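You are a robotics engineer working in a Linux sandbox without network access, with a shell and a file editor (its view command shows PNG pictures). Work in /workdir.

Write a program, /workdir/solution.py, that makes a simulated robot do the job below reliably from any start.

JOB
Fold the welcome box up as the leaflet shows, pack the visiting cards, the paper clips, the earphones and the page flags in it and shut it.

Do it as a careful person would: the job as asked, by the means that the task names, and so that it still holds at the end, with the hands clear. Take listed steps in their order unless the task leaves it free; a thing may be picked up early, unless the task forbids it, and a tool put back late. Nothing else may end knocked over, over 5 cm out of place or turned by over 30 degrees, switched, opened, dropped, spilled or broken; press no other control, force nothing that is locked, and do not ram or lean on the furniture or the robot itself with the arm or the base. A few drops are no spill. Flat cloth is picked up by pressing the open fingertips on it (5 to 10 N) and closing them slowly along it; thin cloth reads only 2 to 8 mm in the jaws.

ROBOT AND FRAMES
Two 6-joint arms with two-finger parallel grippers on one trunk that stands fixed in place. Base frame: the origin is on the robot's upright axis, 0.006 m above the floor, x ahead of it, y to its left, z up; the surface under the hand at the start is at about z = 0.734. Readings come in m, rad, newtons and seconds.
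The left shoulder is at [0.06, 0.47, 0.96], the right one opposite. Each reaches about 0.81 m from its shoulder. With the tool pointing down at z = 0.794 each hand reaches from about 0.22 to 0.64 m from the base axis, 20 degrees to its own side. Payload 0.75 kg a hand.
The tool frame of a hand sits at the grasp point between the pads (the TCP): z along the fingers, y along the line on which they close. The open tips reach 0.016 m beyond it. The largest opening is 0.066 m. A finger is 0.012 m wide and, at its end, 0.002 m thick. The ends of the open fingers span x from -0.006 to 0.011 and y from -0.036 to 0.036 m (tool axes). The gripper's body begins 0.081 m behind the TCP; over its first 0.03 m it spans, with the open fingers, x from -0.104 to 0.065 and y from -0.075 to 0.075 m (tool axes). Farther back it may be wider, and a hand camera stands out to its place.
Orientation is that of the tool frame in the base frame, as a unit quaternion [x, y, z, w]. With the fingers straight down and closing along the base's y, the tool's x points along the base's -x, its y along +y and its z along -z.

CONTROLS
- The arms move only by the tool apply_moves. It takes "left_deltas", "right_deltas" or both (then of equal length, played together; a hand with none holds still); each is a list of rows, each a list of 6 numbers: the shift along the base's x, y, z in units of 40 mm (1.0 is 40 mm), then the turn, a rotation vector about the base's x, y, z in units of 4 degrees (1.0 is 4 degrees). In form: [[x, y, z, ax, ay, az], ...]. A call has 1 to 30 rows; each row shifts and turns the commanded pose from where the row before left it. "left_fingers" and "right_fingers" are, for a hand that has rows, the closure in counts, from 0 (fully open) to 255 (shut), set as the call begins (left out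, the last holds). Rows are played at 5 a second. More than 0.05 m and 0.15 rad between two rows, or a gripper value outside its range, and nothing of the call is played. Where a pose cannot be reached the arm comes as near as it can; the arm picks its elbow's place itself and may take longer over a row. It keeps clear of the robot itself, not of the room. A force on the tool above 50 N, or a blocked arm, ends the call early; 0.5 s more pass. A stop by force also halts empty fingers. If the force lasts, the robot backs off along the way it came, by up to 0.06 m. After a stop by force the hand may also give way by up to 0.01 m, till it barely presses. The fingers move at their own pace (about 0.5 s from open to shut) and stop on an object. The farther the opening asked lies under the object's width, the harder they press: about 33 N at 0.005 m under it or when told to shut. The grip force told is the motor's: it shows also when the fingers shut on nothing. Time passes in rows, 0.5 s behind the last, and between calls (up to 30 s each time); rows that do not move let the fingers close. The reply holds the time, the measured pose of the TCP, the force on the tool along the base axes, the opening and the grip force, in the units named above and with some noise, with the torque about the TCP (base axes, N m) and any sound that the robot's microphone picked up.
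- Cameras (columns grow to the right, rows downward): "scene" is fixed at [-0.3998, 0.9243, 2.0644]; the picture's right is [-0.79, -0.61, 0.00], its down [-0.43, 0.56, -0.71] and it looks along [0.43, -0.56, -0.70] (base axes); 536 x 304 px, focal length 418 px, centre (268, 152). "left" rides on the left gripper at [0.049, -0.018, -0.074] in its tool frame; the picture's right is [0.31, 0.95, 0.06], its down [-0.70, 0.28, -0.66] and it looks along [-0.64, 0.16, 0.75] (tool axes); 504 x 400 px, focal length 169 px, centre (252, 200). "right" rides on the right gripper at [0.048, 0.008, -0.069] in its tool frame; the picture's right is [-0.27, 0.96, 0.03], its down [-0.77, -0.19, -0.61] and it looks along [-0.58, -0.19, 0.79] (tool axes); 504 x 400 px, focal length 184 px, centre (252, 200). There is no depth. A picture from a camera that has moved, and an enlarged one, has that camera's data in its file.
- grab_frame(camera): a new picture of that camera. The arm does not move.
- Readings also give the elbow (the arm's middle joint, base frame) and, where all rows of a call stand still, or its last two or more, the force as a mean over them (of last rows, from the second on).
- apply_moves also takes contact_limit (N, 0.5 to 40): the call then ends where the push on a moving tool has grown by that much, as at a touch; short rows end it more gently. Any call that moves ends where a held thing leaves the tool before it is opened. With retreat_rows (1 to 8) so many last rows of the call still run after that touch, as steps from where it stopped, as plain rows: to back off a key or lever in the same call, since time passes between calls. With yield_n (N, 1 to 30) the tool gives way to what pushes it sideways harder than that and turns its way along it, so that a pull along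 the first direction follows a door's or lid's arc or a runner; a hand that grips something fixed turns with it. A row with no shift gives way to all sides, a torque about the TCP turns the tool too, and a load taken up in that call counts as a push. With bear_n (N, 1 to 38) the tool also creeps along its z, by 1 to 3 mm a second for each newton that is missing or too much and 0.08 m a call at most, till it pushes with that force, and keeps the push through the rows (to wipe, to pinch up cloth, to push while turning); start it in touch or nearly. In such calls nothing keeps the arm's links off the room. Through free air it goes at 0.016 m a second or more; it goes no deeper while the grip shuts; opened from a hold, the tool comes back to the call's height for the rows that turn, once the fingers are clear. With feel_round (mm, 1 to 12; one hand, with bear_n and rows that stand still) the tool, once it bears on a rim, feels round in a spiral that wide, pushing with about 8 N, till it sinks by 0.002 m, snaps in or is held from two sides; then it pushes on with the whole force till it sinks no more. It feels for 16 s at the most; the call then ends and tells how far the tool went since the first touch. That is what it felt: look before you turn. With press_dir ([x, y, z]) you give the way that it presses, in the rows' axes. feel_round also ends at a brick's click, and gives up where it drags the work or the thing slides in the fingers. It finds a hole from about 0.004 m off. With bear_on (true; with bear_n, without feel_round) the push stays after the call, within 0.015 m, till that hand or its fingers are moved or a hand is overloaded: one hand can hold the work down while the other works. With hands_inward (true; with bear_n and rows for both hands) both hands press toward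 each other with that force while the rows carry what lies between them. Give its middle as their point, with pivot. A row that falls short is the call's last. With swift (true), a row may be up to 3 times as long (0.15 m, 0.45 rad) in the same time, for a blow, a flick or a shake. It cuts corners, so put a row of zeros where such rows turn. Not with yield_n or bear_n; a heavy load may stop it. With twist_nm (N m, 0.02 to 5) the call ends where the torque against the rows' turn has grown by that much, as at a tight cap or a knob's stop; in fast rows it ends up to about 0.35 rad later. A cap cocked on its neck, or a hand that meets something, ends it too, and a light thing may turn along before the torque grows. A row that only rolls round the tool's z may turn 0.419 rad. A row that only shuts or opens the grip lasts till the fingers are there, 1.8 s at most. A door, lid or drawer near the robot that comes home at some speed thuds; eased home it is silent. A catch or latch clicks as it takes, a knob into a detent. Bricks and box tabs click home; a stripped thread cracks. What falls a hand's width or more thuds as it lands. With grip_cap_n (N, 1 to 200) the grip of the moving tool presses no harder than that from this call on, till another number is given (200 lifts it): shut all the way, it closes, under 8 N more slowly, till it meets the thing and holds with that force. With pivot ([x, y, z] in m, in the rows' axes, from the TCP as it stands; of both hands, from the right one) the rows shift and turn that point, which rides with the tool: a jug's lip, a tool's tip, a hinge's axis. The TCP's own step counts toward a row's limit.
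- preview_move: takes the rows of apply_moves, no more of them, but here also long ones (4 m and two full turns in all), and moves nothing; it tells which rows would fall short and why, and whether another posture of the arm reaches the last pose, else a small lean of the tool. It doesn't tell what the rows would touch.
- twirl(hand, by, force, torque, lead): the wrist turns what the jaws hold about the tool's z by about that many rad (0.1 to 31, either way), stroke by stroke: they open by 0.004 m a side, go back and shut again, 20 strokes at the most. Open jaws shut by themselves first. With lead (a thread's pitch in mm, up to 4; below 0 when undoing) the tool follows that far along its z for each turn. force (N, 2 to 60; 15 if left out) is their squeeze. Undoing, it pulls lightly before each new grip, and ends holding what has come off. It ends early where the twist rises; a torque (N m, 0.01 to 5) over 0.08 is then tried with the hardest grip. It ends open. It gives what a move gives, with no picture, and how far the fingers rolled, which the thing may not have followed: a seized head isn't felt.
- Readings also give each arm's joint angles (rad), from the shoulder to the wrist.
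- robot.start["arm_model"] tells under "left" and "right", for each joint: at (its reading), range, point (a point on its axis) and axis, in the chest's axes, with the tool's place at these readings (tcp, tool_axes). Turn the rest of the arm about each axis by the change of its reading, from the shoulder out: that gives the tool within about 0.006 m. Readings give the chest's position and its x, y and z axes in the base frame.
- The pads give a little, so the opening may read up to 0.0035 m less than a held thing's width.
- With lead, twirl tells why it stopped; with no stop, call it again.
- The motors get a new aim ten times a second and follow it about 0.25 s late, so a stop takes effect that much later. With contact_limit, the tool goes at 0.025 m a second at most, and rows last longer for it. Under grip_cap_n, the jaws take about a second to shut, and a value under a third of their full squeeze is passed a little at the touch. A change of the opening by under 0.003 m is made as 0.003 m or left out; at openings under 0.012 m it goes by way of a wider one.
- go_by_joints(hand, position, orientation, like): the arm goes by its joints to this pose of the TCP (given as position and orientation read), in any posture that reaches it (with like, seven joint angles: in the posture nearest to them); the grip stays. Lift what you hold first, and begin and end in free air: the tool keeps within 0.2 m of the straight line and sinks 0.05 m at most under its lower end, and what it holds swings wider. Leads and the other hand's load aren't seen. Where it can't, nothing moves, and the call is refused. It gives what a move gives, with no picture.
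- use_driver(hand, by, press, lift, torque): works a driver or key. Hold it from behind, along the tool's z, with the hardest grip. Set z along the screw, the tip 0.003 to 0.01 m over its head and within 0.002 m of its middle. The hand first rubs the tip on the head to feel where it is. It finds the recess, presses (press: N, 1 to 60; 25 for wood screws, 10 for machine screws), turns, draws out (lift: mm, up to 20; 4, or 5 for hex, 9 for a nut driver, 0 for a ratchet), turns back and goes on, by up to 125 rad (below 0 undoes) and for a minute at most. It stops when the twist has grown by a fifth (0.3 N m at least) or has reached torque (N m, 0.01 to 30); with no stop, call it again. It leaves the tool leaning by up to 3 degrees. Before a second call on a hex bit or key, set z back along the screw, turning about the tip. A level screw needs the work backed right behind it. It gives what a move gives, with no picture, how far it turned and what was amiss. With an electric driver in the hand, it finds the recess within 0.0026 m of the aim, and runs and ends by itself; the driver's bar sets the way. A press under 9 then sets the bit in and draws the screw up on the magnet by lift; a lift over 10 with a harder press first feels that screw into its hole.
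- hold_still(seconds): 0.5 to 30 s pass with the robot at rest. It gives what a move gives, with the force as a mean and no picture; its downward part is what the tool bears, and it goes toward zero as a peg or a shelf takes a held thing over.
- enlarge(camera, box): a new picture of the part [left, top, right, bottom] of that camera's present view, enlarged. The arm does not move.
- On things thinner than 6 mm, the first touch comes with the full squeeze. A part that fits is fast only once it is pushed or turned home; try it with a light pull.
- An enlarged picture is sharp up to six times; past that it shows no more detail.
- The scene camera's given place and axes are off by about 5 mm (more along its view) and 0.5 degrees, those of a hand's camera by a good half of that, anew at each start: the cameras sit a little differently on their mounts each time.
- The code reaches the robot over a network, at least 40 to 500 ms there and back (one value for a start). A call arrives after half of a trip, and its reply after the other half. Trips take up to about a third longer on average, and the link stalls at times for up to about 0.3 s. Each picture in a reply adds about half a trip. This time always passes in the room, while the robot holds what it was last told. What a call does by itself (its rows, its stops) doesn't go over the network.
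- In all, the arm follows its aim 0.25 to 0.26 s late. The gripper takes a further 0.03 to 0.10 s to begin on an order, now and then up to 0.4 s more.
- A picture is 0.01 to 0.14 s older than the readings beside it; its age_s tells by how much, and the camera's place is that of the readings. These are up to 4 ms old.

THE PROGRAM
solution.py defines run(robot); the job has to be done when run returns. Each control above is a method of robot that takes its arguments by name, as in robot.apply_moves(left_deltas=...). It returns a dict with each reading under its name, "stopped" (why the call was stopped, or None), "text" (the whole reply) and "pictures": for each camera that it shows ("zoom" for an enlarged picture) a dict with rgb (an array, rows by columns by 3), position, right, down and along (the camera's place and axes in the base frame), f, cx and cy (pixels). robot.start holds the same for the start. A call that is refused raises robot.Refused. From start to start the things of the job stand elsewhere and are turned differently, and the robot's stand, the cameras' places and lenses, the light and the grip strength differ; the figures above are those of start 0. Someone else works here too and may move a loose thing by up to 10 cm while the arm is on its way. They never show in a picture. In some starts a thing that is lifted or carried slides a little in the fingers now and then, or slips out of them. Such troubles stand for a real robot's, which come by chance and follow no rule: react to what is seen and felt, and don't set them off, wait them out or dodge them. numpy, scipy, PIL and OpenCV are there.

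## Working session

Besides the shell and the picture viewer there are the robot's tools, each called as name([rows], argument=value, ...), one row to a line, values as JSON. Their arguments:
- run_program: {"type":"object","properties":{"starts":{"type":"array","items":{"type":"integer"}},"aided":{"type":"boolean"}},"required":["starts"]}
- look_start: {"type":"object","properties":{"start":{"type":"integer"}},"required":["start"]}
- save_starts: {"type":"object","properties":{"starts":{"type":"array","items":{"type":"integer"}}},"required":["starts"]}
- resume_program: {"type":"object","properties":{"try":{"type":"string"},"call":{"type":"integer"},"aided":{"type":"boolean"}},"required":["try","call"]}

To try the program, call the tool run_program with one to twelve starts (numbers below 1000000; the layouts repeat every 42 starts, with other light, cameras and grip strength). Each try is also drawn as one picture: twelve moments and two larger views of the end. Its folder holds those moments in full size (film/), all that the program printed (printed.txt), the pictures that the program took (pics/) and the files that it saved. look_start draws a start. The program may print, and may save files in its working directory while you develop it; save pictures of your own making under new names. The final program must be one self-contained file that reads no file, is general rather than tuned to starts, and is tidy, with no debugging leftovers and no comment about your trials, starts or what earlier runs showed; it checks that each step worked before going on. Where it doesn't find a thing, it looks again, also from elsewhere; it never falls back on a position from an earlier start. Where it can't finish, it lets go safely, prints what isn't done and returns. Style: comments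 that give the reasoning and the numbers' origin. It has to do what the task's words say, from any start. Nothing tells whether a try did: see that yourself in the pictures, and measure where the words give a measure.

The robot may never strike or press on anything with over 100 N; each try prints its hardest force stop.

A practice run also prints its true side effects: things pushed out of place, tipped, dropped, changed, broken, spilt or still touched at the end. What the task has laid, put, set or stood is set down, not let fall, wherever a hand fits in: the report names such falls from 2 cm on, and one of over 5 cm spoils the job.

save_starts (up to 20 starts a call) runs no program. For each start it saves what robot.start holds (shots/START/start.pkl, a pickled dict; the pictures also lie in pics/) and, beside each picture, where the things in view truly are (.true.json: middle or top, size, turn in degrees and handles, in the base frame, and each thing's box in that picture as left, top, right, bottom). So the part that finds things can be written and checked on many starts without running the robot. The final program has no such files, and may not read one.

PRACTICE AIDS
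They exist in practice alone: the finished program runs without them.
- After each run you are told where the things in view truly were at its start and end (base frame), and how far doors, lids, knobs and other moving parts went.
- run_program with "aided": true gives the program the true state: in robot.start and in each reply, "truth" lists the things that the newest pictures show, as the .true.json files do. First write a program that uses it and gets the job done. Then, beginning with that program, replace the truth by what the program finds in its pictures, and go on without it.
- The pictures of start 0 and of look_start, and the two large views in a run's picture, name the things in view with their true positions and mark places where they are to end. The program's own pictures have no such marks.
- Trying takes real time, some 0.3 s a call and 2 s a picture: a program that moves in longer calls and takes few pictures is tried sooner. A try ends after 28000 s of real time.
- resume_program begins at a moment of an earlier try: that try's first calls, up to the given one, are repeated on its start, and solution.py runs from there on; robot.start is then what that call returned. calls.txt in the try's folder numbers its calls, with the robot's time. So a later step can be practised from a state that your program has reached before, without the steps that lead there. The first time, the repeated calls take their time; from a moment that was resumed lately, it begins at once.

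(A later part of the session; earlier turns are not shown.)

run_program(starts=[3], aided=true)

```text
start 3: the program ran to its end; ended at 5 s after 12 calls; force stops 0; side effects: none; picture: runs/003_start3/film.png
truly, at the start (base frame, m): welcome box middle [0.453, -0.006, 0.747], turned -17.0 degrees; visiting cards middle [0.322, 0.34, 0.755], turned 41.0 degrees; welcome box inside top [0.453, -0.004, 0.748], turned -17.0 degrees; paper clips middle [0.472, -0.326, 0.755], turned 147.0 degrees; earphones middle [0.338, 0.235, 0.756], turned 179.0 degrees; page flags middle [0.531, -0.269, 0.754], turned 163.0 degrees; welcome box left back ear middle [0.377, 0.128, 0.747], turned to 0.0 degrees (shut 90.0, open 0.0); welcome box left side middle [0.346, 0.027, 0.747], turned to 0.0 degrees (shut 90.0, open 0.0); welcome box left front ear middle [0.315, -0.076, 0.747], turned to -0.0 degrees (shut 90.0, open 0.0); welcome box left lid wing middle [0.418, 0.225, 0.747], turned to 0.0 degrees (shut 90.0, open 0.0); welcome box inner wall middle [0.406, -0.16, 0.747], turned to 0.0 degrees (shut 90.0, open 0.0); welcome box wall top middle [0.414, -0.134, 0.747], turned to -0.0 degrees (shut 90.0, open 0.0); welcome box front wall middle [0.422, -0.107, 0.747], turned to -0.0 degrees (shut 90.0, open 0.0); welcome box back wall middle [0.484, 0.096, 0.747], turned to -0.0 degrees (shut 90.0, open 0.0); welcome box lid middle [0.513, 0.193, 0.747], turned to 0.0 degrees (shut 90.0, open 0.0); welcome box right front ear middle [0.528, -0.141, 0.747], turned to -0.0 degrees (shut 90.0, open 0.0)
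truly, at the end (base frame, m): welcome box middle [0.453, -0.006, 0.747], turned -17.0 degrees; visiting cards middle [0.322, 0.34, 0.755], turned 41.0 degrees; welcome box inside top [0.453, -0.004, 0.748], turned -17.0 degrees; paper clips middle [0.472, -0.326, 0.755], turned 147.0 degrees; earphones middle [0.338, 0.235, 0.756], turned 179.0 degrees; page flags middle [0.531, -0.269, 0.754], turned 163.0 degrees; fuse carrier middle [0.292, 0.523, 0.766], turned -46.0 degrees; fuse block middle [0.292, 0.523, 0.755], turned -46.0 degrees; fuse module middle [0.464, 0.505, 0.763], turned -64.0 degrees; end block middle [0.35, 0.614, 0.759], turned -91.0 degrees; welcome box left lid wing middle [0.418, 0.225, 0.747], turned to 0.0 degrees (shut 90.0, open 0.0); welcome box lid flap middle [0.541, 0.285, 0.747], turned to 0.0 degrees (shut 90.0, open 0.0); mains module middle [0.59, 0.523, 0.763], turned -64.0 degrees; welcome box inner wall middle [0.406, -0.16, 0.747], turned to 0.0 degrees (shut 90.0, open 0.0); welcome box lid middle [0.513, 0.193, 0.747], turned to 0.0 degrees (shut 90.0, open 0.0); welcome box left back ear middle [0.377, 0.128, 0.747], turned to 0.0 degrees (shut 90.0, open 0.0)
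truly, parts that move: welcome box left back ear turns from 90 (shut) to 0 (open) degrees: 0 at the start, 0 to 0 on the way, 0 at the end; welcome box left side turns from 90 (shut) to 0 (open) degrees: 0 at the start, 0 to 0 on the way, 0 at the end; welcome box left front ear turns from 90 (shut) to 0 (open) degrees: -0 at the start, -0 to -0 on the way, -0 at the end; welcome box left lid wing turns from 90 (shut) to 0 (open) degrees: 0 at the start, 0 to 0 on the way, 0 at the end; welcome box inner wall turns from 90 (shut) to 0 (open) degrees: 0 at the start, 0 to 0 on the way, 0 at the end; welcome box wall top turns from 90 (shut) to 0 (open) degrees: -0 at the start, -0 to -0 on the way, -0 at the end; welcome box front wall turns from 90 (shut) to 0 (open) degrees: -0 at the start, -0 to -0 on the way, -0 at the end; welcome box back wall turns from 90 (shut) to 0 (open) degrees: -0 at the start, -0 to -0 on the way, -0 at the end
y([-0.046 , -0.0652,  2.054 ]), 'right': array([ 0.133 , -0.9911,  0.    ]), 'down': array([-0.9141, -0.1227, -0.3864]), 'along': array([ 0.383 ,  0.0514, -0.9223]), 'f': 2539.1, 'cx': 286.2, 'cy': 833.0, 'age_s': 0.065} (304, 536, 3)
{'position': array([-0.046 , -0.0652,  2.054 ]), 'right': array([ 0.133 , -0.9911,  0.    ]), 'down': array([-0.9141, -0.1227, -0.3864]), 'along': array([ 0.383 ,  0.0514, -0.9223]), 'f': 2539.1, 'cx': -109.0, 'cy': 833.0, 'age_s': 0.077} (304, 536, 3)
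{'position': array([-0.046 , -0.0652,  2.054 ]), 'right': array([ 0.133 , -0.9911,  0.    ]), 'down': array([-0.9141, -0.1227, -0.3864]), 'along': array([ 0.383 ,  0.0514, -0.9223]), 'f': 2308.3, 'cx': 284.6, 'cy': 536.1, 'age_s': 0.08} (304, 536, 3)
{'position': array([-0.046 , -0.0652,  2.054 ]), 'right': array([ 0.133 , -0.9911,  0.    ]), 'down': array([-0.9141, -0.1227, -0.3864]), 'along': array([ 0.383 ,  0.0514, -0.9223]), 'f': 2308.3, 'cx': -74.7, 'cy': 536.1, 'age_s': 0.082} (304, 536, 3)
{'position': array([-0.046 , -0.0652,  2.054 ]), 'right': array([ 0.133 , -0.9911,  0.    ]), 'down': array([-0.9141, -0.1227, -0.3864]), 'along': array([ 0.383 ,  0.0514, -0.9223]), 'f': 1308.8, 'cx': 167.7, 'cy': 429.4, 'age_s': 0.095} (304, 536, 3)
{'position': array([-0.046 , -0.0652,  2.054 ]), 'right': array([ 0.133 , -0.9911,  0.    ]), 'down': array([-0.9141, -0.1227, -0.3864]), 'along': array([ 0.383 ,  0.0514, -0.9223]), 'f': 1058.0, 'cx': 275.6, 'cy': 144.4, 'age_s': 0.117} (304, 536, 3)
{'position': array([-0.046 , -0.0652,  2.054 ]), 'right': array([ 0.133 , -0.9911,  0.    ]), 'down': array([-0.9141, -0.1227, -0.3864]), 'along': array([ 0.383 ,  0.0514, -0.9223]), 'f': 2115.9, 'cx': 485.9, 'cy': 263.5, 'age_s': 0.093} (304, 536, 3)
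{'position': array([-0.046 , -0.0652,  2.054 ]), 'right': array([ 0.133 , -0.9911,  0.    ]), 'down': array([-0.9141, -0.1227, -0.3864]), 'along': array([ 0.383 ,  0.0514, -0.9223]), 'f': 2115.9, 'cx': 485.9, 'cy': 10.1, 'age_s': 0.106} (304, 536, 3)
{'position': array([-0.046 , -0.0652,  2.054 ]), 'right': array([ 0.133 , -0.9911,  0.    ]), 'down': array([-0.9141, -0.1227, -0.3864]), 'along': array([ 0.383 ,  0.0514, -0.9223]), 'f': 2115.9, 'cx': 80.5, 'cy': 238.1, 'age_s': 0.098} (304, 536, 3)
{'position': array([-0.046 , -0.0652,  2.054 ]), 'right': array([ 0.133 , -0.9911,  0.    ]), 'down': array([-0.9141, -0.1227, -0.3864]), 'along': array([ 0.383 ,  0.0514, -0.9223]), 'f': 2115.9, 'cx': 80.5, 'cy': -15.2, 'age_s': 0.111} (304, 536, 3)
```

```bash
cd /workdir; ls runs/003_start3 runs/003_start3/*/; head -c 4000 runs/003_start3/printed.txt; cat runs/003_start3/calls.txt; cat > mont.py <<'E'
import sys
from PIL import Image
def mont(fs,out,cols=2,scale=1):
    ims=[Image.open(f).convert('RGB') for f in fs]
    ims=[m.resize((int(m.width*scale),int(m.height*scale)),Image.LANCZOS) for m in ims]
    w=max(m.width for m in ims);h=max(m.height for m in ims)
    W=Image.new('RGB',(w*cols,h*((len(ims)+cols-1)//cols)))
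    for i,m in enumerate(ims): W.paste(m,((i%cols)*w,(i//cols)*h))
    W.save(out)
if __name__=='__main__':
    mont(sys.argv[4:],sys.argv[1],int(sys.argv[2]),float(sys.argv[3]))
E
python3 mont.py pics/m.png 2 1.8 $(ls runs/003_start3/pics/*zoom*.png | head -4); python3 mont.py pics/m2.png 2 1.8 $(ls runs/003_start3/pics/*zoom*.png | tail -6)
```

```text
runs/003_start3:
calls.txt
film
film.png
pics
printed.txt
solution.py

runs/003_start3/film/:
00_0s.png
01_0s.png
02_0s.png
03_2s.png
04_2s.png
05_2s.png
06_2s.png
07_2s.png
08_2s.png
09_5s.png
10_5s.png
11_5s.png

runs/003_start3/pics/:
000_left.json
000_left.png
000_right.json
000_right.png
000_scene.json
000_scene.png
002_scene.json
002_scene.png
003_zoom.json
003_zoom.png
004_zoom.json
004_zoom.png
005_zoom.json
005_zoom.png
006_zoom.json
006_zoom.png
007_zoom.json
007_zoom.png
008_zoom.json
008_zoom.png
009_zoom.json
009_zoom.png
010_zoom.json
010_zoom.png
011_zoom.json
011_zoom.png
012_zoom.json
012_zoom.png
clock: 2.0
left_position: [0.3274, 0.4179, 1.0837]
left_orientation: [-0.001, 1.0, 0.003, -0.011]
left_wrist_force: [2.8, -1.5, -0.6]
left_torque: [-0.01, -0.12, 0.07]
left_opening: 0.0661
left_finger_force: 0.1
left_joint angles: [0.194, -0.269, 0.0, 1.778, 0.0, 1.656, 0.194]
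left_elbow: [0.0379, 0.4742, 1.265]
right_position: [0.3283, -0.4085, 1.1043]
right_orientation: [-0.001, 1.0, -0.004, -0.013]
right_wrist_force: [1.4, 0.6, -2.2]
right_torque: [-0.03, -0.04, -0.06]
right_opening: 0.0661
right_finger_force: 0.1
right_joint angles: [0.227, -0.251, 0.0, 1.693, -0.002, 1.728, 0.225]
right_elbow: [0.0441, -0.4737, 1.265]
left joints allow a turn about the tool's z of: [3.142, -2.793]
right joints allow a turn about the tool's z of: [2.793, -3.142]
chest position: [-0.0, 0.0, 0.9599]
chest axes: [[1.0, 0.0, 0.0], [0.0, 1.0, 0.0], [0.0, 0.0, 1.0]]
dict_keys(['stopped', 'text', 'clock', 'left_position', 'left_orientation', 'left_wrist_force', 'left_torque', 'left_opening', 'left_finger_force', 'left_joint angles', 'left_elbow', 'right_position', 'right_orientation', 'right_wrist_force', 'right_torque', 'right_opening', 'right_finger_force', 'right_joint angles', 'right_elbow', "left joints allow a turn about the tool's z of", "right joints allow a turn about the tool's z of", 'chest position', 'chest axes', 'truth', 'pictures']) dict_keys([])
taken
dict_keys(['stopped', 'text', 'taken', 'truth', 'pictures'])
{'position': array([-0.046 , -0.0652,  2.054 ]), 'right': array([ 0.133 , -0.9911,  0.    ]), 'down': array([-0.9141, -0.1227, -0.3864]), 'along': array([ 0.383 ,  0.0514, -0.9223]), 'f': 2539.1, 'cx': 286.2, 'cy': 833.0, 'age_s': 0.065} (304, 536, 3)
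{'position': array([-0.046 , -0.0652,  2.054 ]), 'right': array([ 0.133 , -0.9911,  0.    ]), 'down': array([-0.9141, -0.1227, -0.3864]), 'along': array([ 0.383 ,  0.0514, -0.9223]), 'f': 2539.1, 'cx': -109.0, 'cy': 833.0, 'age_s': 0.077} (304, 536, 3)
{'position': array([-0.046 , -0.0652,  2.054 ]), 'right': array([ 0.133 , -0.9911,  0.    ]), 'down': array([-0.9141, -0.1227, -0.3864]), 'along': array([ 0.383 ,  0.0514, -0.9223]), 'f': 2308.3, 'cx': 284.6, 'cy': 536.1, 'age_s': 0.08} (304, 536, 3)
{'position': array([-0.046 , -0.0652,  2.054 ]), 'right': array([ 0.133 , -0.9911,  0.    ]), 'down': array([-0.9141, -0.1227, -0.3864]), 'along': array([ 0.383 ,  0.0514, -0.9223]), 'f': 2308.3, 'cx': -74.7, 'cy': 536.1, 'age_s': 0.082} (304, 536, 3)
{'position': array([-0.046 , -0.0652,  2.054 ]), 'right': array([ 0.133 , -0.9911,  0.    ]), 'down': array([-0.9141, -0.1227, -0.3864]), 'along': array([ 0.383 ,  0.0514, -0.9223]), 'f': 1308.8, 'cx': 167.7, 'cy': 429.4, 'age_s': 0.095} (304, 536, 3)
{'position': array([-0.046 , -0.0652,  2.054 ]), 'right': array([ 0.133 , -0.9911,  0.    ]), 'down': array([-0.9141, -0.1227, -0.3864]), 'along': array([ 0.383 ,  0.0514, -0.9223]), 'f': 1058.0, 'cx': 275.6, 'cy': 144.4, 'age_s': 0.117} (304, 536, 3)
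{'position': array([-0.046 , -0.0652,  2.054 ]), 'right': array([ 0.133 , -0.9911,  0.    ]), 'down': array([-0.9141, -0.1227, -0.3864]), 'along': array([ 0.383 ,  0.0514, -0.9223]), 'f': 2115.9, 'cx': 485.9, 'cy': 263.5, 'age_s': 0.093} (304, 536, 3)
{'position': array([-0.046 , -0.0652,  2.054 ]), 'right': array([ 0.133 , -0.9911,  0.    ]), 'down': array([-0.9141, -0.1227, -0.3864]), 'along': array([ 0.383 ,  0.0514, -0.9223]), 'f': 2115.9, 'cx': 485.9, 'cy': 10.1, 'age_s': 0.106} (304, 536, 3)
{'position': array([-0.046 , -0.0652,  2.054 ]), 'right': array([ 0.133 , -0.9911,  0.    ]), 'down': array([-0.9141, -0.1227, -0.3864]), 'along': array([ 0.383 ,  0.0514, -0.9223]), 'f': 2115.9, 'cx': 80.5, 'cy': 238.1, 'age_s': 0.098} (304, 536, 3)
{'position': array([-0.046 , -0.0652,  2.054 ]), 'right': array([ 0.133 , -0.9911,  0.    ]), 'down': array([-0.9141, -0.1227, -0.3864]), 'along': array([ 0.383 ,  0.0514, -0.9223]), 'f': 2115.9, 'cx': 80.5, 'cy': -15.2, 'age_s': 0.111} (304, 536, 3)
1 2.0 s apply_moves
2 2.2 s grab_frame
3 2.5 s enlarge
4 2.8 s enlarge
5 3.0 s enlarge
6 3.3 s enlarge
7 3.6 s enlarge
8 3.9 s enlarge
9 4.2 s enlarge
10 4.5 s enlarge
11 4.7 s enlarge
12 5.0 s enlarge
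```

View /workdir/pics/m.png

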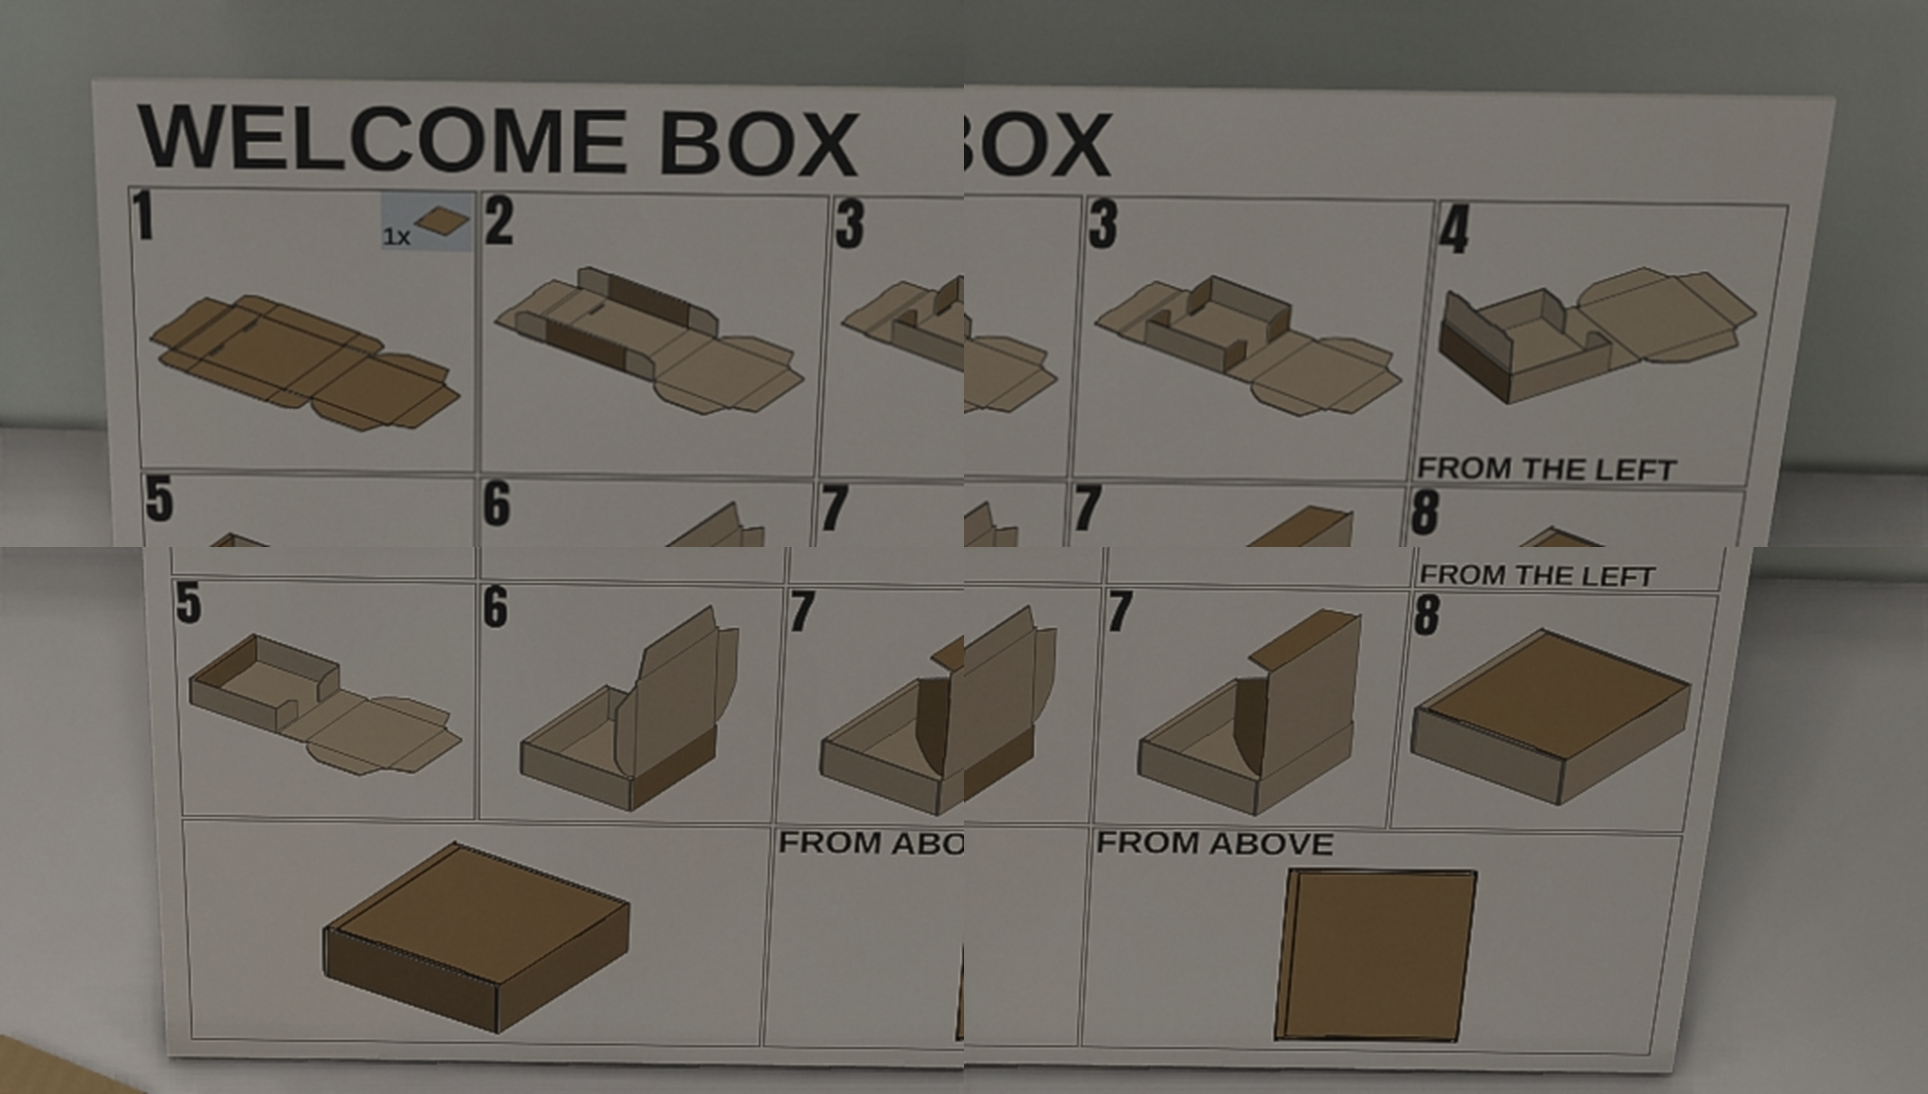

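View /workdir/pics/m2.png

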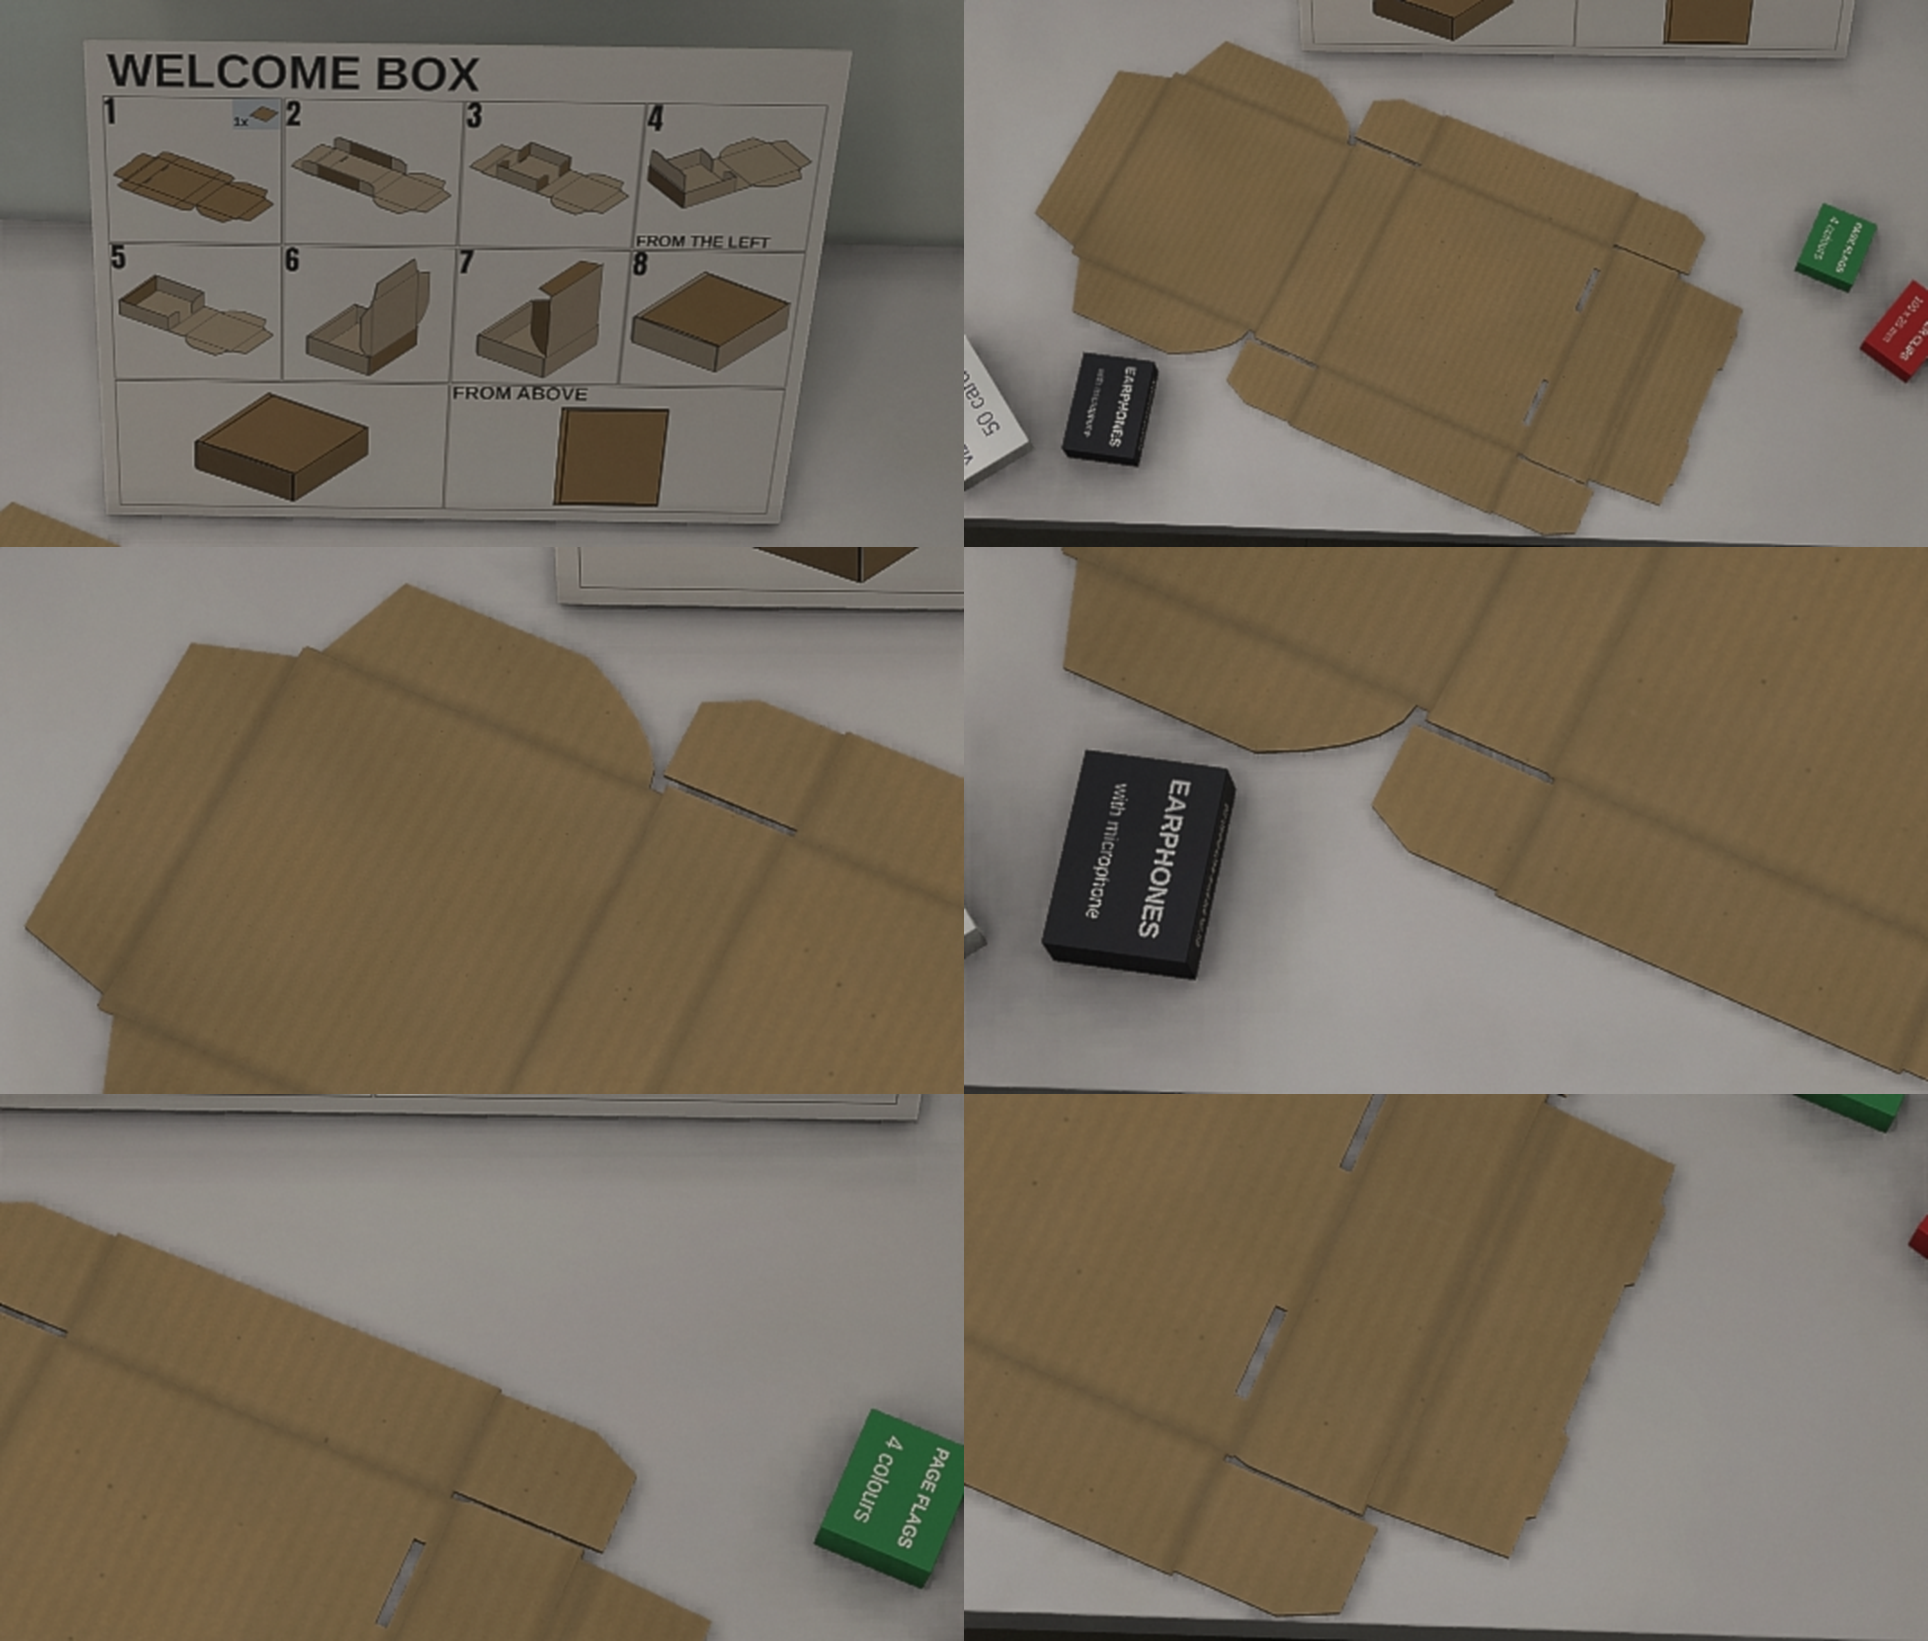

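```bash
cd /workdir; mkdir -p dev
python3 - <<'E'
import json,numpy as np,collections
acc=collections.defaultdict(list)
for s in range(20):
    th={}
    for c in ['scene','left','right']:
        for t in json.load(open(f'shots/{s}/pics/000_{c}.true.json'))['things']: th[t['name']]=t
    b=th['welcome box'];c=np.array(b['centre'])
    ref=[th[n] for n in ['welcome box lid flap','welcome box lid'] if n in th]
    if not ref: continue
    d=np.array(ref[0]['centre'])-c; a=np.arctan2(d[1],d[0])-np.pi/2
    R=np.array([[np.cos(a),-np.sin(a),0],[np.sin(a),np.cos(a),0],[0,0,1]])
    for n,t in th.items():
        if 'pivot' in t:
            acc[n].append(np.r_[(np.array(t['pivot'])-c)@R,(np.array(t['centre'])-c)@R,(np.array(t.get('handles',[c])[0])-c)@R])
np.set_printoptions(precision=1,suppress=True,linewidth=200)
for n,v in acc.items(): print(n,len(v),np.mean(v,0)*1000,np.std(v,0).max()*1000)
E
cat > solution.py <<'E'
import numpy as np
from scipy.spatial.transform import Rotation as Rot
def proj(p,X):
    d=np.array(X)-p['position']; z=d@p['along']
    return np.array([p['cx']+p['f']*(d@p['right'])/z,p['cy']+p['f']*(d@p['down'])/z]),z
def run(robot):
    sc=robot.start['pictures']['scene']
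    def zoom(X,size):
        (u,v),z=proj(sc,X); h=size/2*sc['f']/z
        robot.enlarge(camera='scene',box=[int(max(0,u-h*1.76)),int(max(0,v-h)),int(min(536,u+h*1.76)),int(min(304,v+h))])
    def pr(r): print(r['clock'],r['left_position'],r['left_orientation'],r['left_wrist_force'],r['right_position'],r['right_orientation'],r['right_wrist_force'],r['stopped'])
    def zh(r,h):
        R=Rot.from_quat(r[h+'_orientation']).as_matrix()
        zoom(np.array(r[h+'_position'])-R[:,2]*0.06,0.2)
    pr(robot.start)
    for i in range(3):
        r=robot.apply_moves(left_deltas=[[0,0,0,0,0,0]],right_deltas=[[0,0,0,0,0,0]]);pr(r)
    for i in range(6):
        r=robot.apply_moves(left_deltas=[[0.05,0,0,0,0,0]],right_deltas=[[0,0,-0.05,0,0,0]]);pr(r)
    for i in range(6):
        r=robot.apply_moves(left_deltas=[[-0.05,0,0,0,0,0]],right_deltas=[[0,0,0.05,0,0,0]]);pr(r)
    r=robot.apply_moves(left_deltas=[[0,1,0,0,0,0]]*7,right_deltas=[[0.3,0.3,0,0,0,0]]*7);pr(r)
    robot.grab_frame(camera='right')
    r=robot.apply_moves(right_deltas=[[0,0,0,-1.5,0,0]]*9);pr(r);zh(r,'right')
    r=robot.apply_moves(right_deltas=[[0,0,0,1.5,0,0]]*9+[[0,0,0,0,0,1.5]]*15);pr(r)
    r=robot.apply_moves(right_deltas=[[0,0,0,-1.5,0,0]]*9);pr(r);zh(r,'right')
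    r=robot.apply_moves(right_deltas=[[0,0,0,0,0,0]]*2,right_fingers=255);pr(r);zh(r,'right')
    print(r['text'])
    r=robot.apply_moves(right_deltas=[[0,0,0,1.5,0,0]]*9);pr(r);zh(r,'right')
    robot.grab_frame(camera='right')
    r=robot.apply_moves(right_deltas=[[0,-1,0,0,0,0]]*8);pr(r)
    for X in [[.464,.05,.738]]: zoom(X,0.4)
    for x in (.40,.53):
      for y in (-.13,.05,.22): zoom([x,y,.738],0.17)
    print(robot.preview_move(right_deltas=[[10,5,-5,0,10,0]])['text'])
E
```

```text
welcome box lid 17 [ -0.  130.6   0.   -0.  207.2   0.    0.    0.    0. ] 0.437368327261871
welcome box left lid wing 16 [ -82.1  207.3    0.  -100.8  210.3    0.  -115.   221.7    0. ] 0.55676502583866
welcome box lid flap 15 [ -0.2 283.5   0.    0.  303.6   0.    0.  316.6   0. ] 0.4407037224782194
welcome box back wall 14 [  0.1  81.5   0.    0.1 106.1   0.    0.    0.    0. ] 0.4352797482539324
welcome box left back ear 14 [-111.8   78.2    0.  -111.   105.7    0.  -101.   126.8    0. ] 0.493647315741762
welcome box right lid wing 9 [ 81.8 207.2   0.  100.9 210.4   0.  115.  221.8   0. ] 0.3942149323769524
welcome box right back ear 4 [111.8  78.4   0.  111.1 105.8   0.  106.6 126.6   0. ] 0.49281313333300625
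welcome box left side 12 [ -86.5   -0.2    0.  -111.3   -0.1    0.     0.     0.     0. ] 0.47029577553667906
welcome box right front ear 7 [ 111.7  -78.1    0.   111.1 -107.4    0.   106.7 -130.3    0. ] 0.5156038123033844
welcome box inner wall 15 [   0.1 -137.4    0.     0.1 -161.8    0.     0.1 -177.8    0. ] 0.5782698401094369
welcome box right side 4 [ 86.7   0.2   0.  110.8  -0.2   0.    0.    0.    0. ] 0.5341867080960835
welcome box front wall 14 [   0.1  -81.7    0.    -0.  -106.3    0.     0.     0.     0. ] 0.5781985201207319
welcome box wall top 15 [   0.1 -130.9    0.     0.1 -134.2    0.     0.     0.     0. ] 0.6121455316432639
welcome box left front ear 14 [-111.8  -78.2    0.  -111.  -107.5    0.  -101.2 -130.3    0. ] 0.58296082316426
```

run_program(starts=[13], aided=true)

```text
start 13: the program ran to its end; ended at 37 s after 36 calls; force stops 0; side effects: none; picture: runs/004_start13/film.png
truly, at the start (base frame, m): welcome box middle [0.464, -0.021, 0.738], turned -1.0 degrees; visiting cards middle [0.431, -0.408, 0.746], turned -162.0 degrees; welcome box inside top [0.464, -0.019, 0.739], turned -1.0 degrees; paper clips middle [0.444, -0.29, 0.746], turned -134.0 degrees; earphones middle [0.39, 0.41, 0.747], turned -17.0 degrees; page flags middle [0.681, 0.374, 0.746], turned 103.0 degrees; welcome box left front ear middle [0.351, -0.126, 0.738], turned to -0.0 degrees (shut 90.0, open 0.0); welcome box left lid wing middle [0.368, 0.192, 0.738], turned to 0.0 degrees (shut 90.0, open 0.0); welcome box lid middle [0.468, 0.186, 0.738], turned to 0.0 degrees (shut 90.0, open 0.0); welcome box left back ear middle [0.355, 0.087, 0.738], turned to 0.0 degrees (shut 90.0, open 0.0); welcome box left side middle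 [0.353, -0.019, 0.738], turned to 0.0 degrees (shut 90.0, open 0.0); welcome box lid flap middle [0.47, 0.283, 0.738], turned to 0.0 degrees (shut 90.0, open 0.0); welcome box wall top middle [0.461, -0.155, 0.738], turned to -0.0 degrees (shut 90.0, open 0.0); welcome box front wall middle [0.462, -0.127, 0.738], turned to -0.0 degrees (shut 90.0, open 0.0); welcome box inner wall middle [0.461, -0.183, 0.738], turned to 0.0 degrees (shut 90.0, open 0.0); welcome box back wall middle [0.466, 0.085, 0.738], turned to -0.0 degrees (shut 90.0, open 0.0)
truly, at the end (base frame, m): welcome box middle [0.464, -0.021, 0.738], turned -1.0 degrees; visiting cards middle [0.431, -0.408, 0.746], turned -162.0 degrees; welcome box inside top [0.464, -0.019, 0.739], turned -1.0 degrees; paper clips middle [0.444, -0.29, 0.746], turned -134.0 degrees; earphones middle [0.39, 0.41, 0.747], turned -17.0 degrees; page flags middle [0.681, 0.374, 0.746], turned 103.0 degrees; fuse carrier middle [0.313, 0.471, 0.757], turned -69.0 degrees; fuse module middle [0.381, 0.516, 0.754], turned -53.0 degrees; fuse block middle [0.313, 0.471, 0.746], turned -69.0 degrees; end block middle [0.39, 0.625, 0.751], turned -78.0 degrees; mains module middle [0.473, 0.637, 0.754], turned -128.0 degrees; mains module middle [0.561, 0.546, 0.754], turned -120.0 degrees; welcome box inner wall middle [0.461, -0.183, 0.738], turned to 0.0 degrees (shut 90.0, open 0.0); welcome box lid flap middle [0.47, 0.283, 0.738], turned to 0.0 degrees (shut 90.0, open 0.0); welcome box wall top middle [0.461, -0.155, 0.738], turned to -0.0 degrees (shut 90.0, open 0.0); welcome box front wall middle [0.462, -0.127, 0.738], turned to -0.0 degrees (shut 90.0, open 0.0)
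truly, parts that move: welcome box left front ear turns from 90 (shut) to 0 (open) degrees: -0 at the start, -0 to -0 on the way, -0 at the end; welcome box left lid wing turns from 90 (shut) to 0 (open) degrees: 0 at the start, 0 to 0 on the way, 0 at the end; welcome box lid turns from 90 (shut) to 0 (open) degrees: 0 at the start, 0 to 0 on the way, 0 at the end; welcome box left back ear turns from 90 (shut) to 0 (open) degrees: 0 at the start, 0 to 0 on the way, 0 at the end; welcome box left side turns from 90 (shut) to 0 (open) degrees: 0 at the start, 0 to 0 on the way, 0 at the end; welcome box lid flap turns from 90 (shut) to 0 (open) degrees: 0 at the start, 0 to 0 on the way, 0 at the end; welcome box wall top turns from 90 (shut) to 0 (open) degrees: -0 at the start, -0 to -0 on the way, -0 at the end; welcome box front wall turns from 90 (shut) to 0 (open) degrees: -0 at the start, -0 to -0 on the way, -0 at the end
6, 2.0] [0.3186, -0.1514, 1.0031] [-0.002, 1.0, -0.011, -0.009] [-2.2, -3.1, -2.4] None
13.9 [0.3728, 0.1986, 1.0136] [0.003, 1.0, 0.01, -0.013] [7.4, -4.9, 1.8] [0.3188, -0.1515, 1.0042] [-0.002, 1.0, -0.011, -0.009] [-2.8, -3.2, -2.0] None
14.9 [0.3708, 0.1986, 1.0137] [0.003, 1.0, 0.011, -0.013] [7.5, -4.5, 1.0] [0.3189, -0.1512, 1.0063] [-0.002, 1.0, -0.012, -0.009] [-2.2, -3.0, -2.6] None
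17.1 [0.3681, 0.4759, 1.0202] [0.0, 1.0, 0.001, -0.012] [5.8, 0.1, 2.3] [0.4017, -0.063, 1.0091] [-0.003, 1.0, -0.01, -0.007] [-8.2, -8.9, -4.2] None
18.7 [0.3681, 0.476, 1.0201] [0.001, 1.0, 0.001, -0.012] [5.6, -1.6, 2.3] [0.4062, -0.0653, 1.0108] [0.002, 0.998, -0.059, -0.003] [1.2, -0.1, 1.8] None
24.0 [0.368, 0.476, 1.0202] [0.001, 1.0, 0.001, -0.012] [5.2, -0.3, 2.3] [0.4063, -0.0685, 1.0086] [-0.451, 0.796, 0.347, -0.206] [-4.5, -2.6, 0.3] None
25.0 [0.368, 0.476, 1.0202] [0.001, 1.0, 0.001, -0.012] [4.4, -0.8, 1.1] [0.4055, -0.0695, 1.0069] [-0.452, 0.795, 0.344, -0.211] [-3.3, -3.1, 0.8] None
27.1 [0.368, 0.476, 1.0202] [0.001, 1.0, 0.001, -0.012] [6.3, -0.1, 1.3] [0.4057, -0.0696, 1.0062] [-0.452, 0.796, 0.342, -0.211] [-2.3, -1.4, 1.3] None
clock: 27.1
left_position: [0.368, 0.476, 1.0202]
left_orientation: [0.001, 1.0, 0.001, -0.012]
left_wrist_force: [6.3, -0.1, 1.3]
left_mean force: [5.84, -0.55, 1.55]
left_torque: [0.08, 0.04, 0.06]
left_opening: 0.066
left_finger_force: 0.1
left_joint angles: [-0.019, -0.141, 0.0, 1.864, -0.002, 1.443, -0.021]
left_elbow: [0.0772, 0.4699, 1.265]
right_position: [0.4057, -0.0696, 1.0062]
right_orientation: [-0.452, 0.796, 0.342, -0.211]
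right_wrist_force: [-2.3, -1.4, 1.3]
right_mean force: [-2.95, -2.39, 0.87]
right_torque: [0.02, -0.13, -0.05]
right_opening: 0.0
right_finger_force: 24.7
right_joint angles: [0.607, 1.052, 0.0, 0.232, 0.869, 2.101, -0.058]
right_elbow: [0.2979, -0.304, 1.0571]
right joints allow a turn about the tool's z of: [3.142, -2.967]
chest position: [0.0001, 0.0001, 0.96]
chest axes: [[1.0, 0.0, 0.0], [0.0, 1.0, 0.0], [0.0, 0.0, 1.0]]
30.1 [0.368, 0.476, 1.0202] [0.001, 1.0, 0.001, -0.012] [4.6, 0.5, 2.3] [0.4005, -0.0658, 1.0074] [-0.499, 0.558, 0.663, 0.017] [1.2, 2.1, 2.0] None
33.4 [0.368, 0.4759, 1.0202] [0.001, 1.0, 0.001, -0.012] [4.5, 0.1, 2.2] [0.4008, -0.3768, 1.0066] [-0.487, 0.554, 0.675, 0.018] [-1.8, 0.2, -1.7] None
right hand would fall short: row 1 (row 1: joint 5 at its end (1 is at the shoulder); short by 0.441 m and 0.628 rad; no clear posture reaches the last pose from here)
```

```bash
cd /workdir; head -16 runs/004_start13/printed.txt | cut -c1-150; ls runs/004_start13/pics/*.png | xargs -n1 basename | tr '\n' ' '; python3 mont.py pics/m.png 2 1.3 $(ls runs/004_start13/pics/*zoom*.png | head -4) $(ls runs/004_start13/pics/*right*.png | tail -2)
```

```text
0.0 [0.3678, 0.1976, 1.017] [0.002, 1.0, 0.007, -0.01] [-0.2, -0.1, 0.1] [0.3201, -0.1496, 1.0097] [-0.003, 1.0, -0.009, -0.006] [-0.3, 0.2, -0.7] Non
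0.9 [0.3678, 0.1976, 1.017] [0.002, 1.0, 0.007, -0.01] [-1.3, 1.1, -1.3] [0.3204, -0.1492, 1.0097] [-0.002, 1.0, -0.007, -0.005] [1.4, 1.9, 1.0] None
1.9 [0.3678, 0.1976, 1.017] [0.002, 1.0, 0.007, -0.01] [-1.4, 3.0, -0.3] [0.3204, -0.1492, 1.0097] [-0.002, 1.0, -0.007, -0.005] [1.0, 0.5, 1.2] None
2.9 [0.3678, 0.1976, 1.017] [0.002, 1.0, 0.007, -0.01] [-1.9, 0.6, -1.0] [0.3204, -0.1492, 1.0097] [-0.002, 1.0, -0.007, -0.005] [1.4, 1.4, 0.9] None
3.9 [0.3675, 0.1978, 1.0169] [0.002, 1.0, 0.008, -0.01] [-3.6, 3.8, -1.8] [0.3208, -0.1491, 1.009] [-0.002, 1.0, -0.007, -0.004] [0.1, 0.3, 1.6] None
4.9 [0.3686, 0.1979, 1.017] [0.002, 1.0, 0.008, -0.01] [-6.1, 3.5, -2.8] [0.3209, -0.149, 1.0087] [-0.003, 1.0, -0.006, -0.004] [1.7, 1.6, 3.0] None
5.9 [0.3702, 0.1981, 1.0169] [0.002, 1.0, 0.008, -0.01] [-4.8, 4.4, -3.3] [0.321, -0.1484, 1.0079] [-0.003, 1.0, -0.005, -0.003] [1.1, 1.3, 1.2] None
6.9 [0.3723, 0.1976, 1.0166] [0.002, 1.0, 0.008, -0.01] [-5.6, 4.6, -3.2] [0.3208, -0.1492, 1.0051] [-0.002, 1.0, -0.006, -0.003] [1.5, 1.2, 1.8] None
7.9 [0.3744, 0.1973, 1.0176] [0.002, 1.0, 0.008, -0.01] [-6.3, 4.5, -3.0] [0.3207, -0.1491, 1.003] [-0.002, 1.0, -0.005, -0.003] [0.5, 2.2, 2.4] None
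8.9 [0.377, 0.1974, 1.0172] [0.002, 1.0, 0.008, -0.01] [-6.3, 4.7, -2.3] [0.3206, -0.1491, 1.0019] [-0.002, 1.0, -0.005, -0.003] [1.2, 1.2, 2.0] None
9.9 [0.3771, 0.1974, 1.0172] [0.002, 1.0, 0.008, -0.01] [-1.5, 0.3, -0.3] [0.3204, -0.1494, 1.0019] [-0.002, 1.0, -0.006, -0.004] [-0.8, -0.4, 1.0] No
10.9 [0.3775, 0.1971, 1.0172] [0.002, 1.0, 0.007, -0.009] [4.0, -2.7, 1.8] [0.3196, -0.1502, 1.0019] [-0.002, 1.0, -0.008, -0.006] [-0.9, -0.2, -0.4] 
11.9 [0.377, 0.1977, 1.0161] [0.002, 1.0, 0.007, -0.01] [4.7, -2.9, 2.3] [0.319, -0.1512, 1.0019] [-0.002, 1.0, -0.01, -0.008] [-1.8, -2.9, -1.8] None
12.9 [0.3747, 0.1983, 1.0138] [0.003, 1.0, 0.01, -0.012] [6.9, -4.6, 2.0] [0.3186, -0.1514, 1.0031] [-0.002, 1.0, -0.011, -0.009] [-2.2, -3.1, -2.4] N
13.9 [0.3728, 0.1986, 1.0136] [0.003, 1.0, 0.01, -0.013] [7.4, -4.9, 1.8] [0.3188, -0.1515, 1.0042] [-0.002, 1.0, -0.011, -0.009] [-2.8, -3.2, -2.0] N
14.9 [0.3708, 0.1986, 1.0137] [0.003, 1.0, 0.011, -0.013] [7.5, -4.5, 1.0] [0.3189, -0.1512, 1.0063] [-0.002, 1.0, -0.012, -0.009] [-2.2, -3.0, -2.6] 
000_left.png 000_right.png 000_scene.png 020_right.png 022_zoom.png 026_zoom.png 028_zoom.png 031_zoom.png 032_right.png 034_zoom.png 035_zoom.png 036_zoom.png 037_zoom.png 038_zoom.png 040_zoom.png 041_zoom.png 
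```

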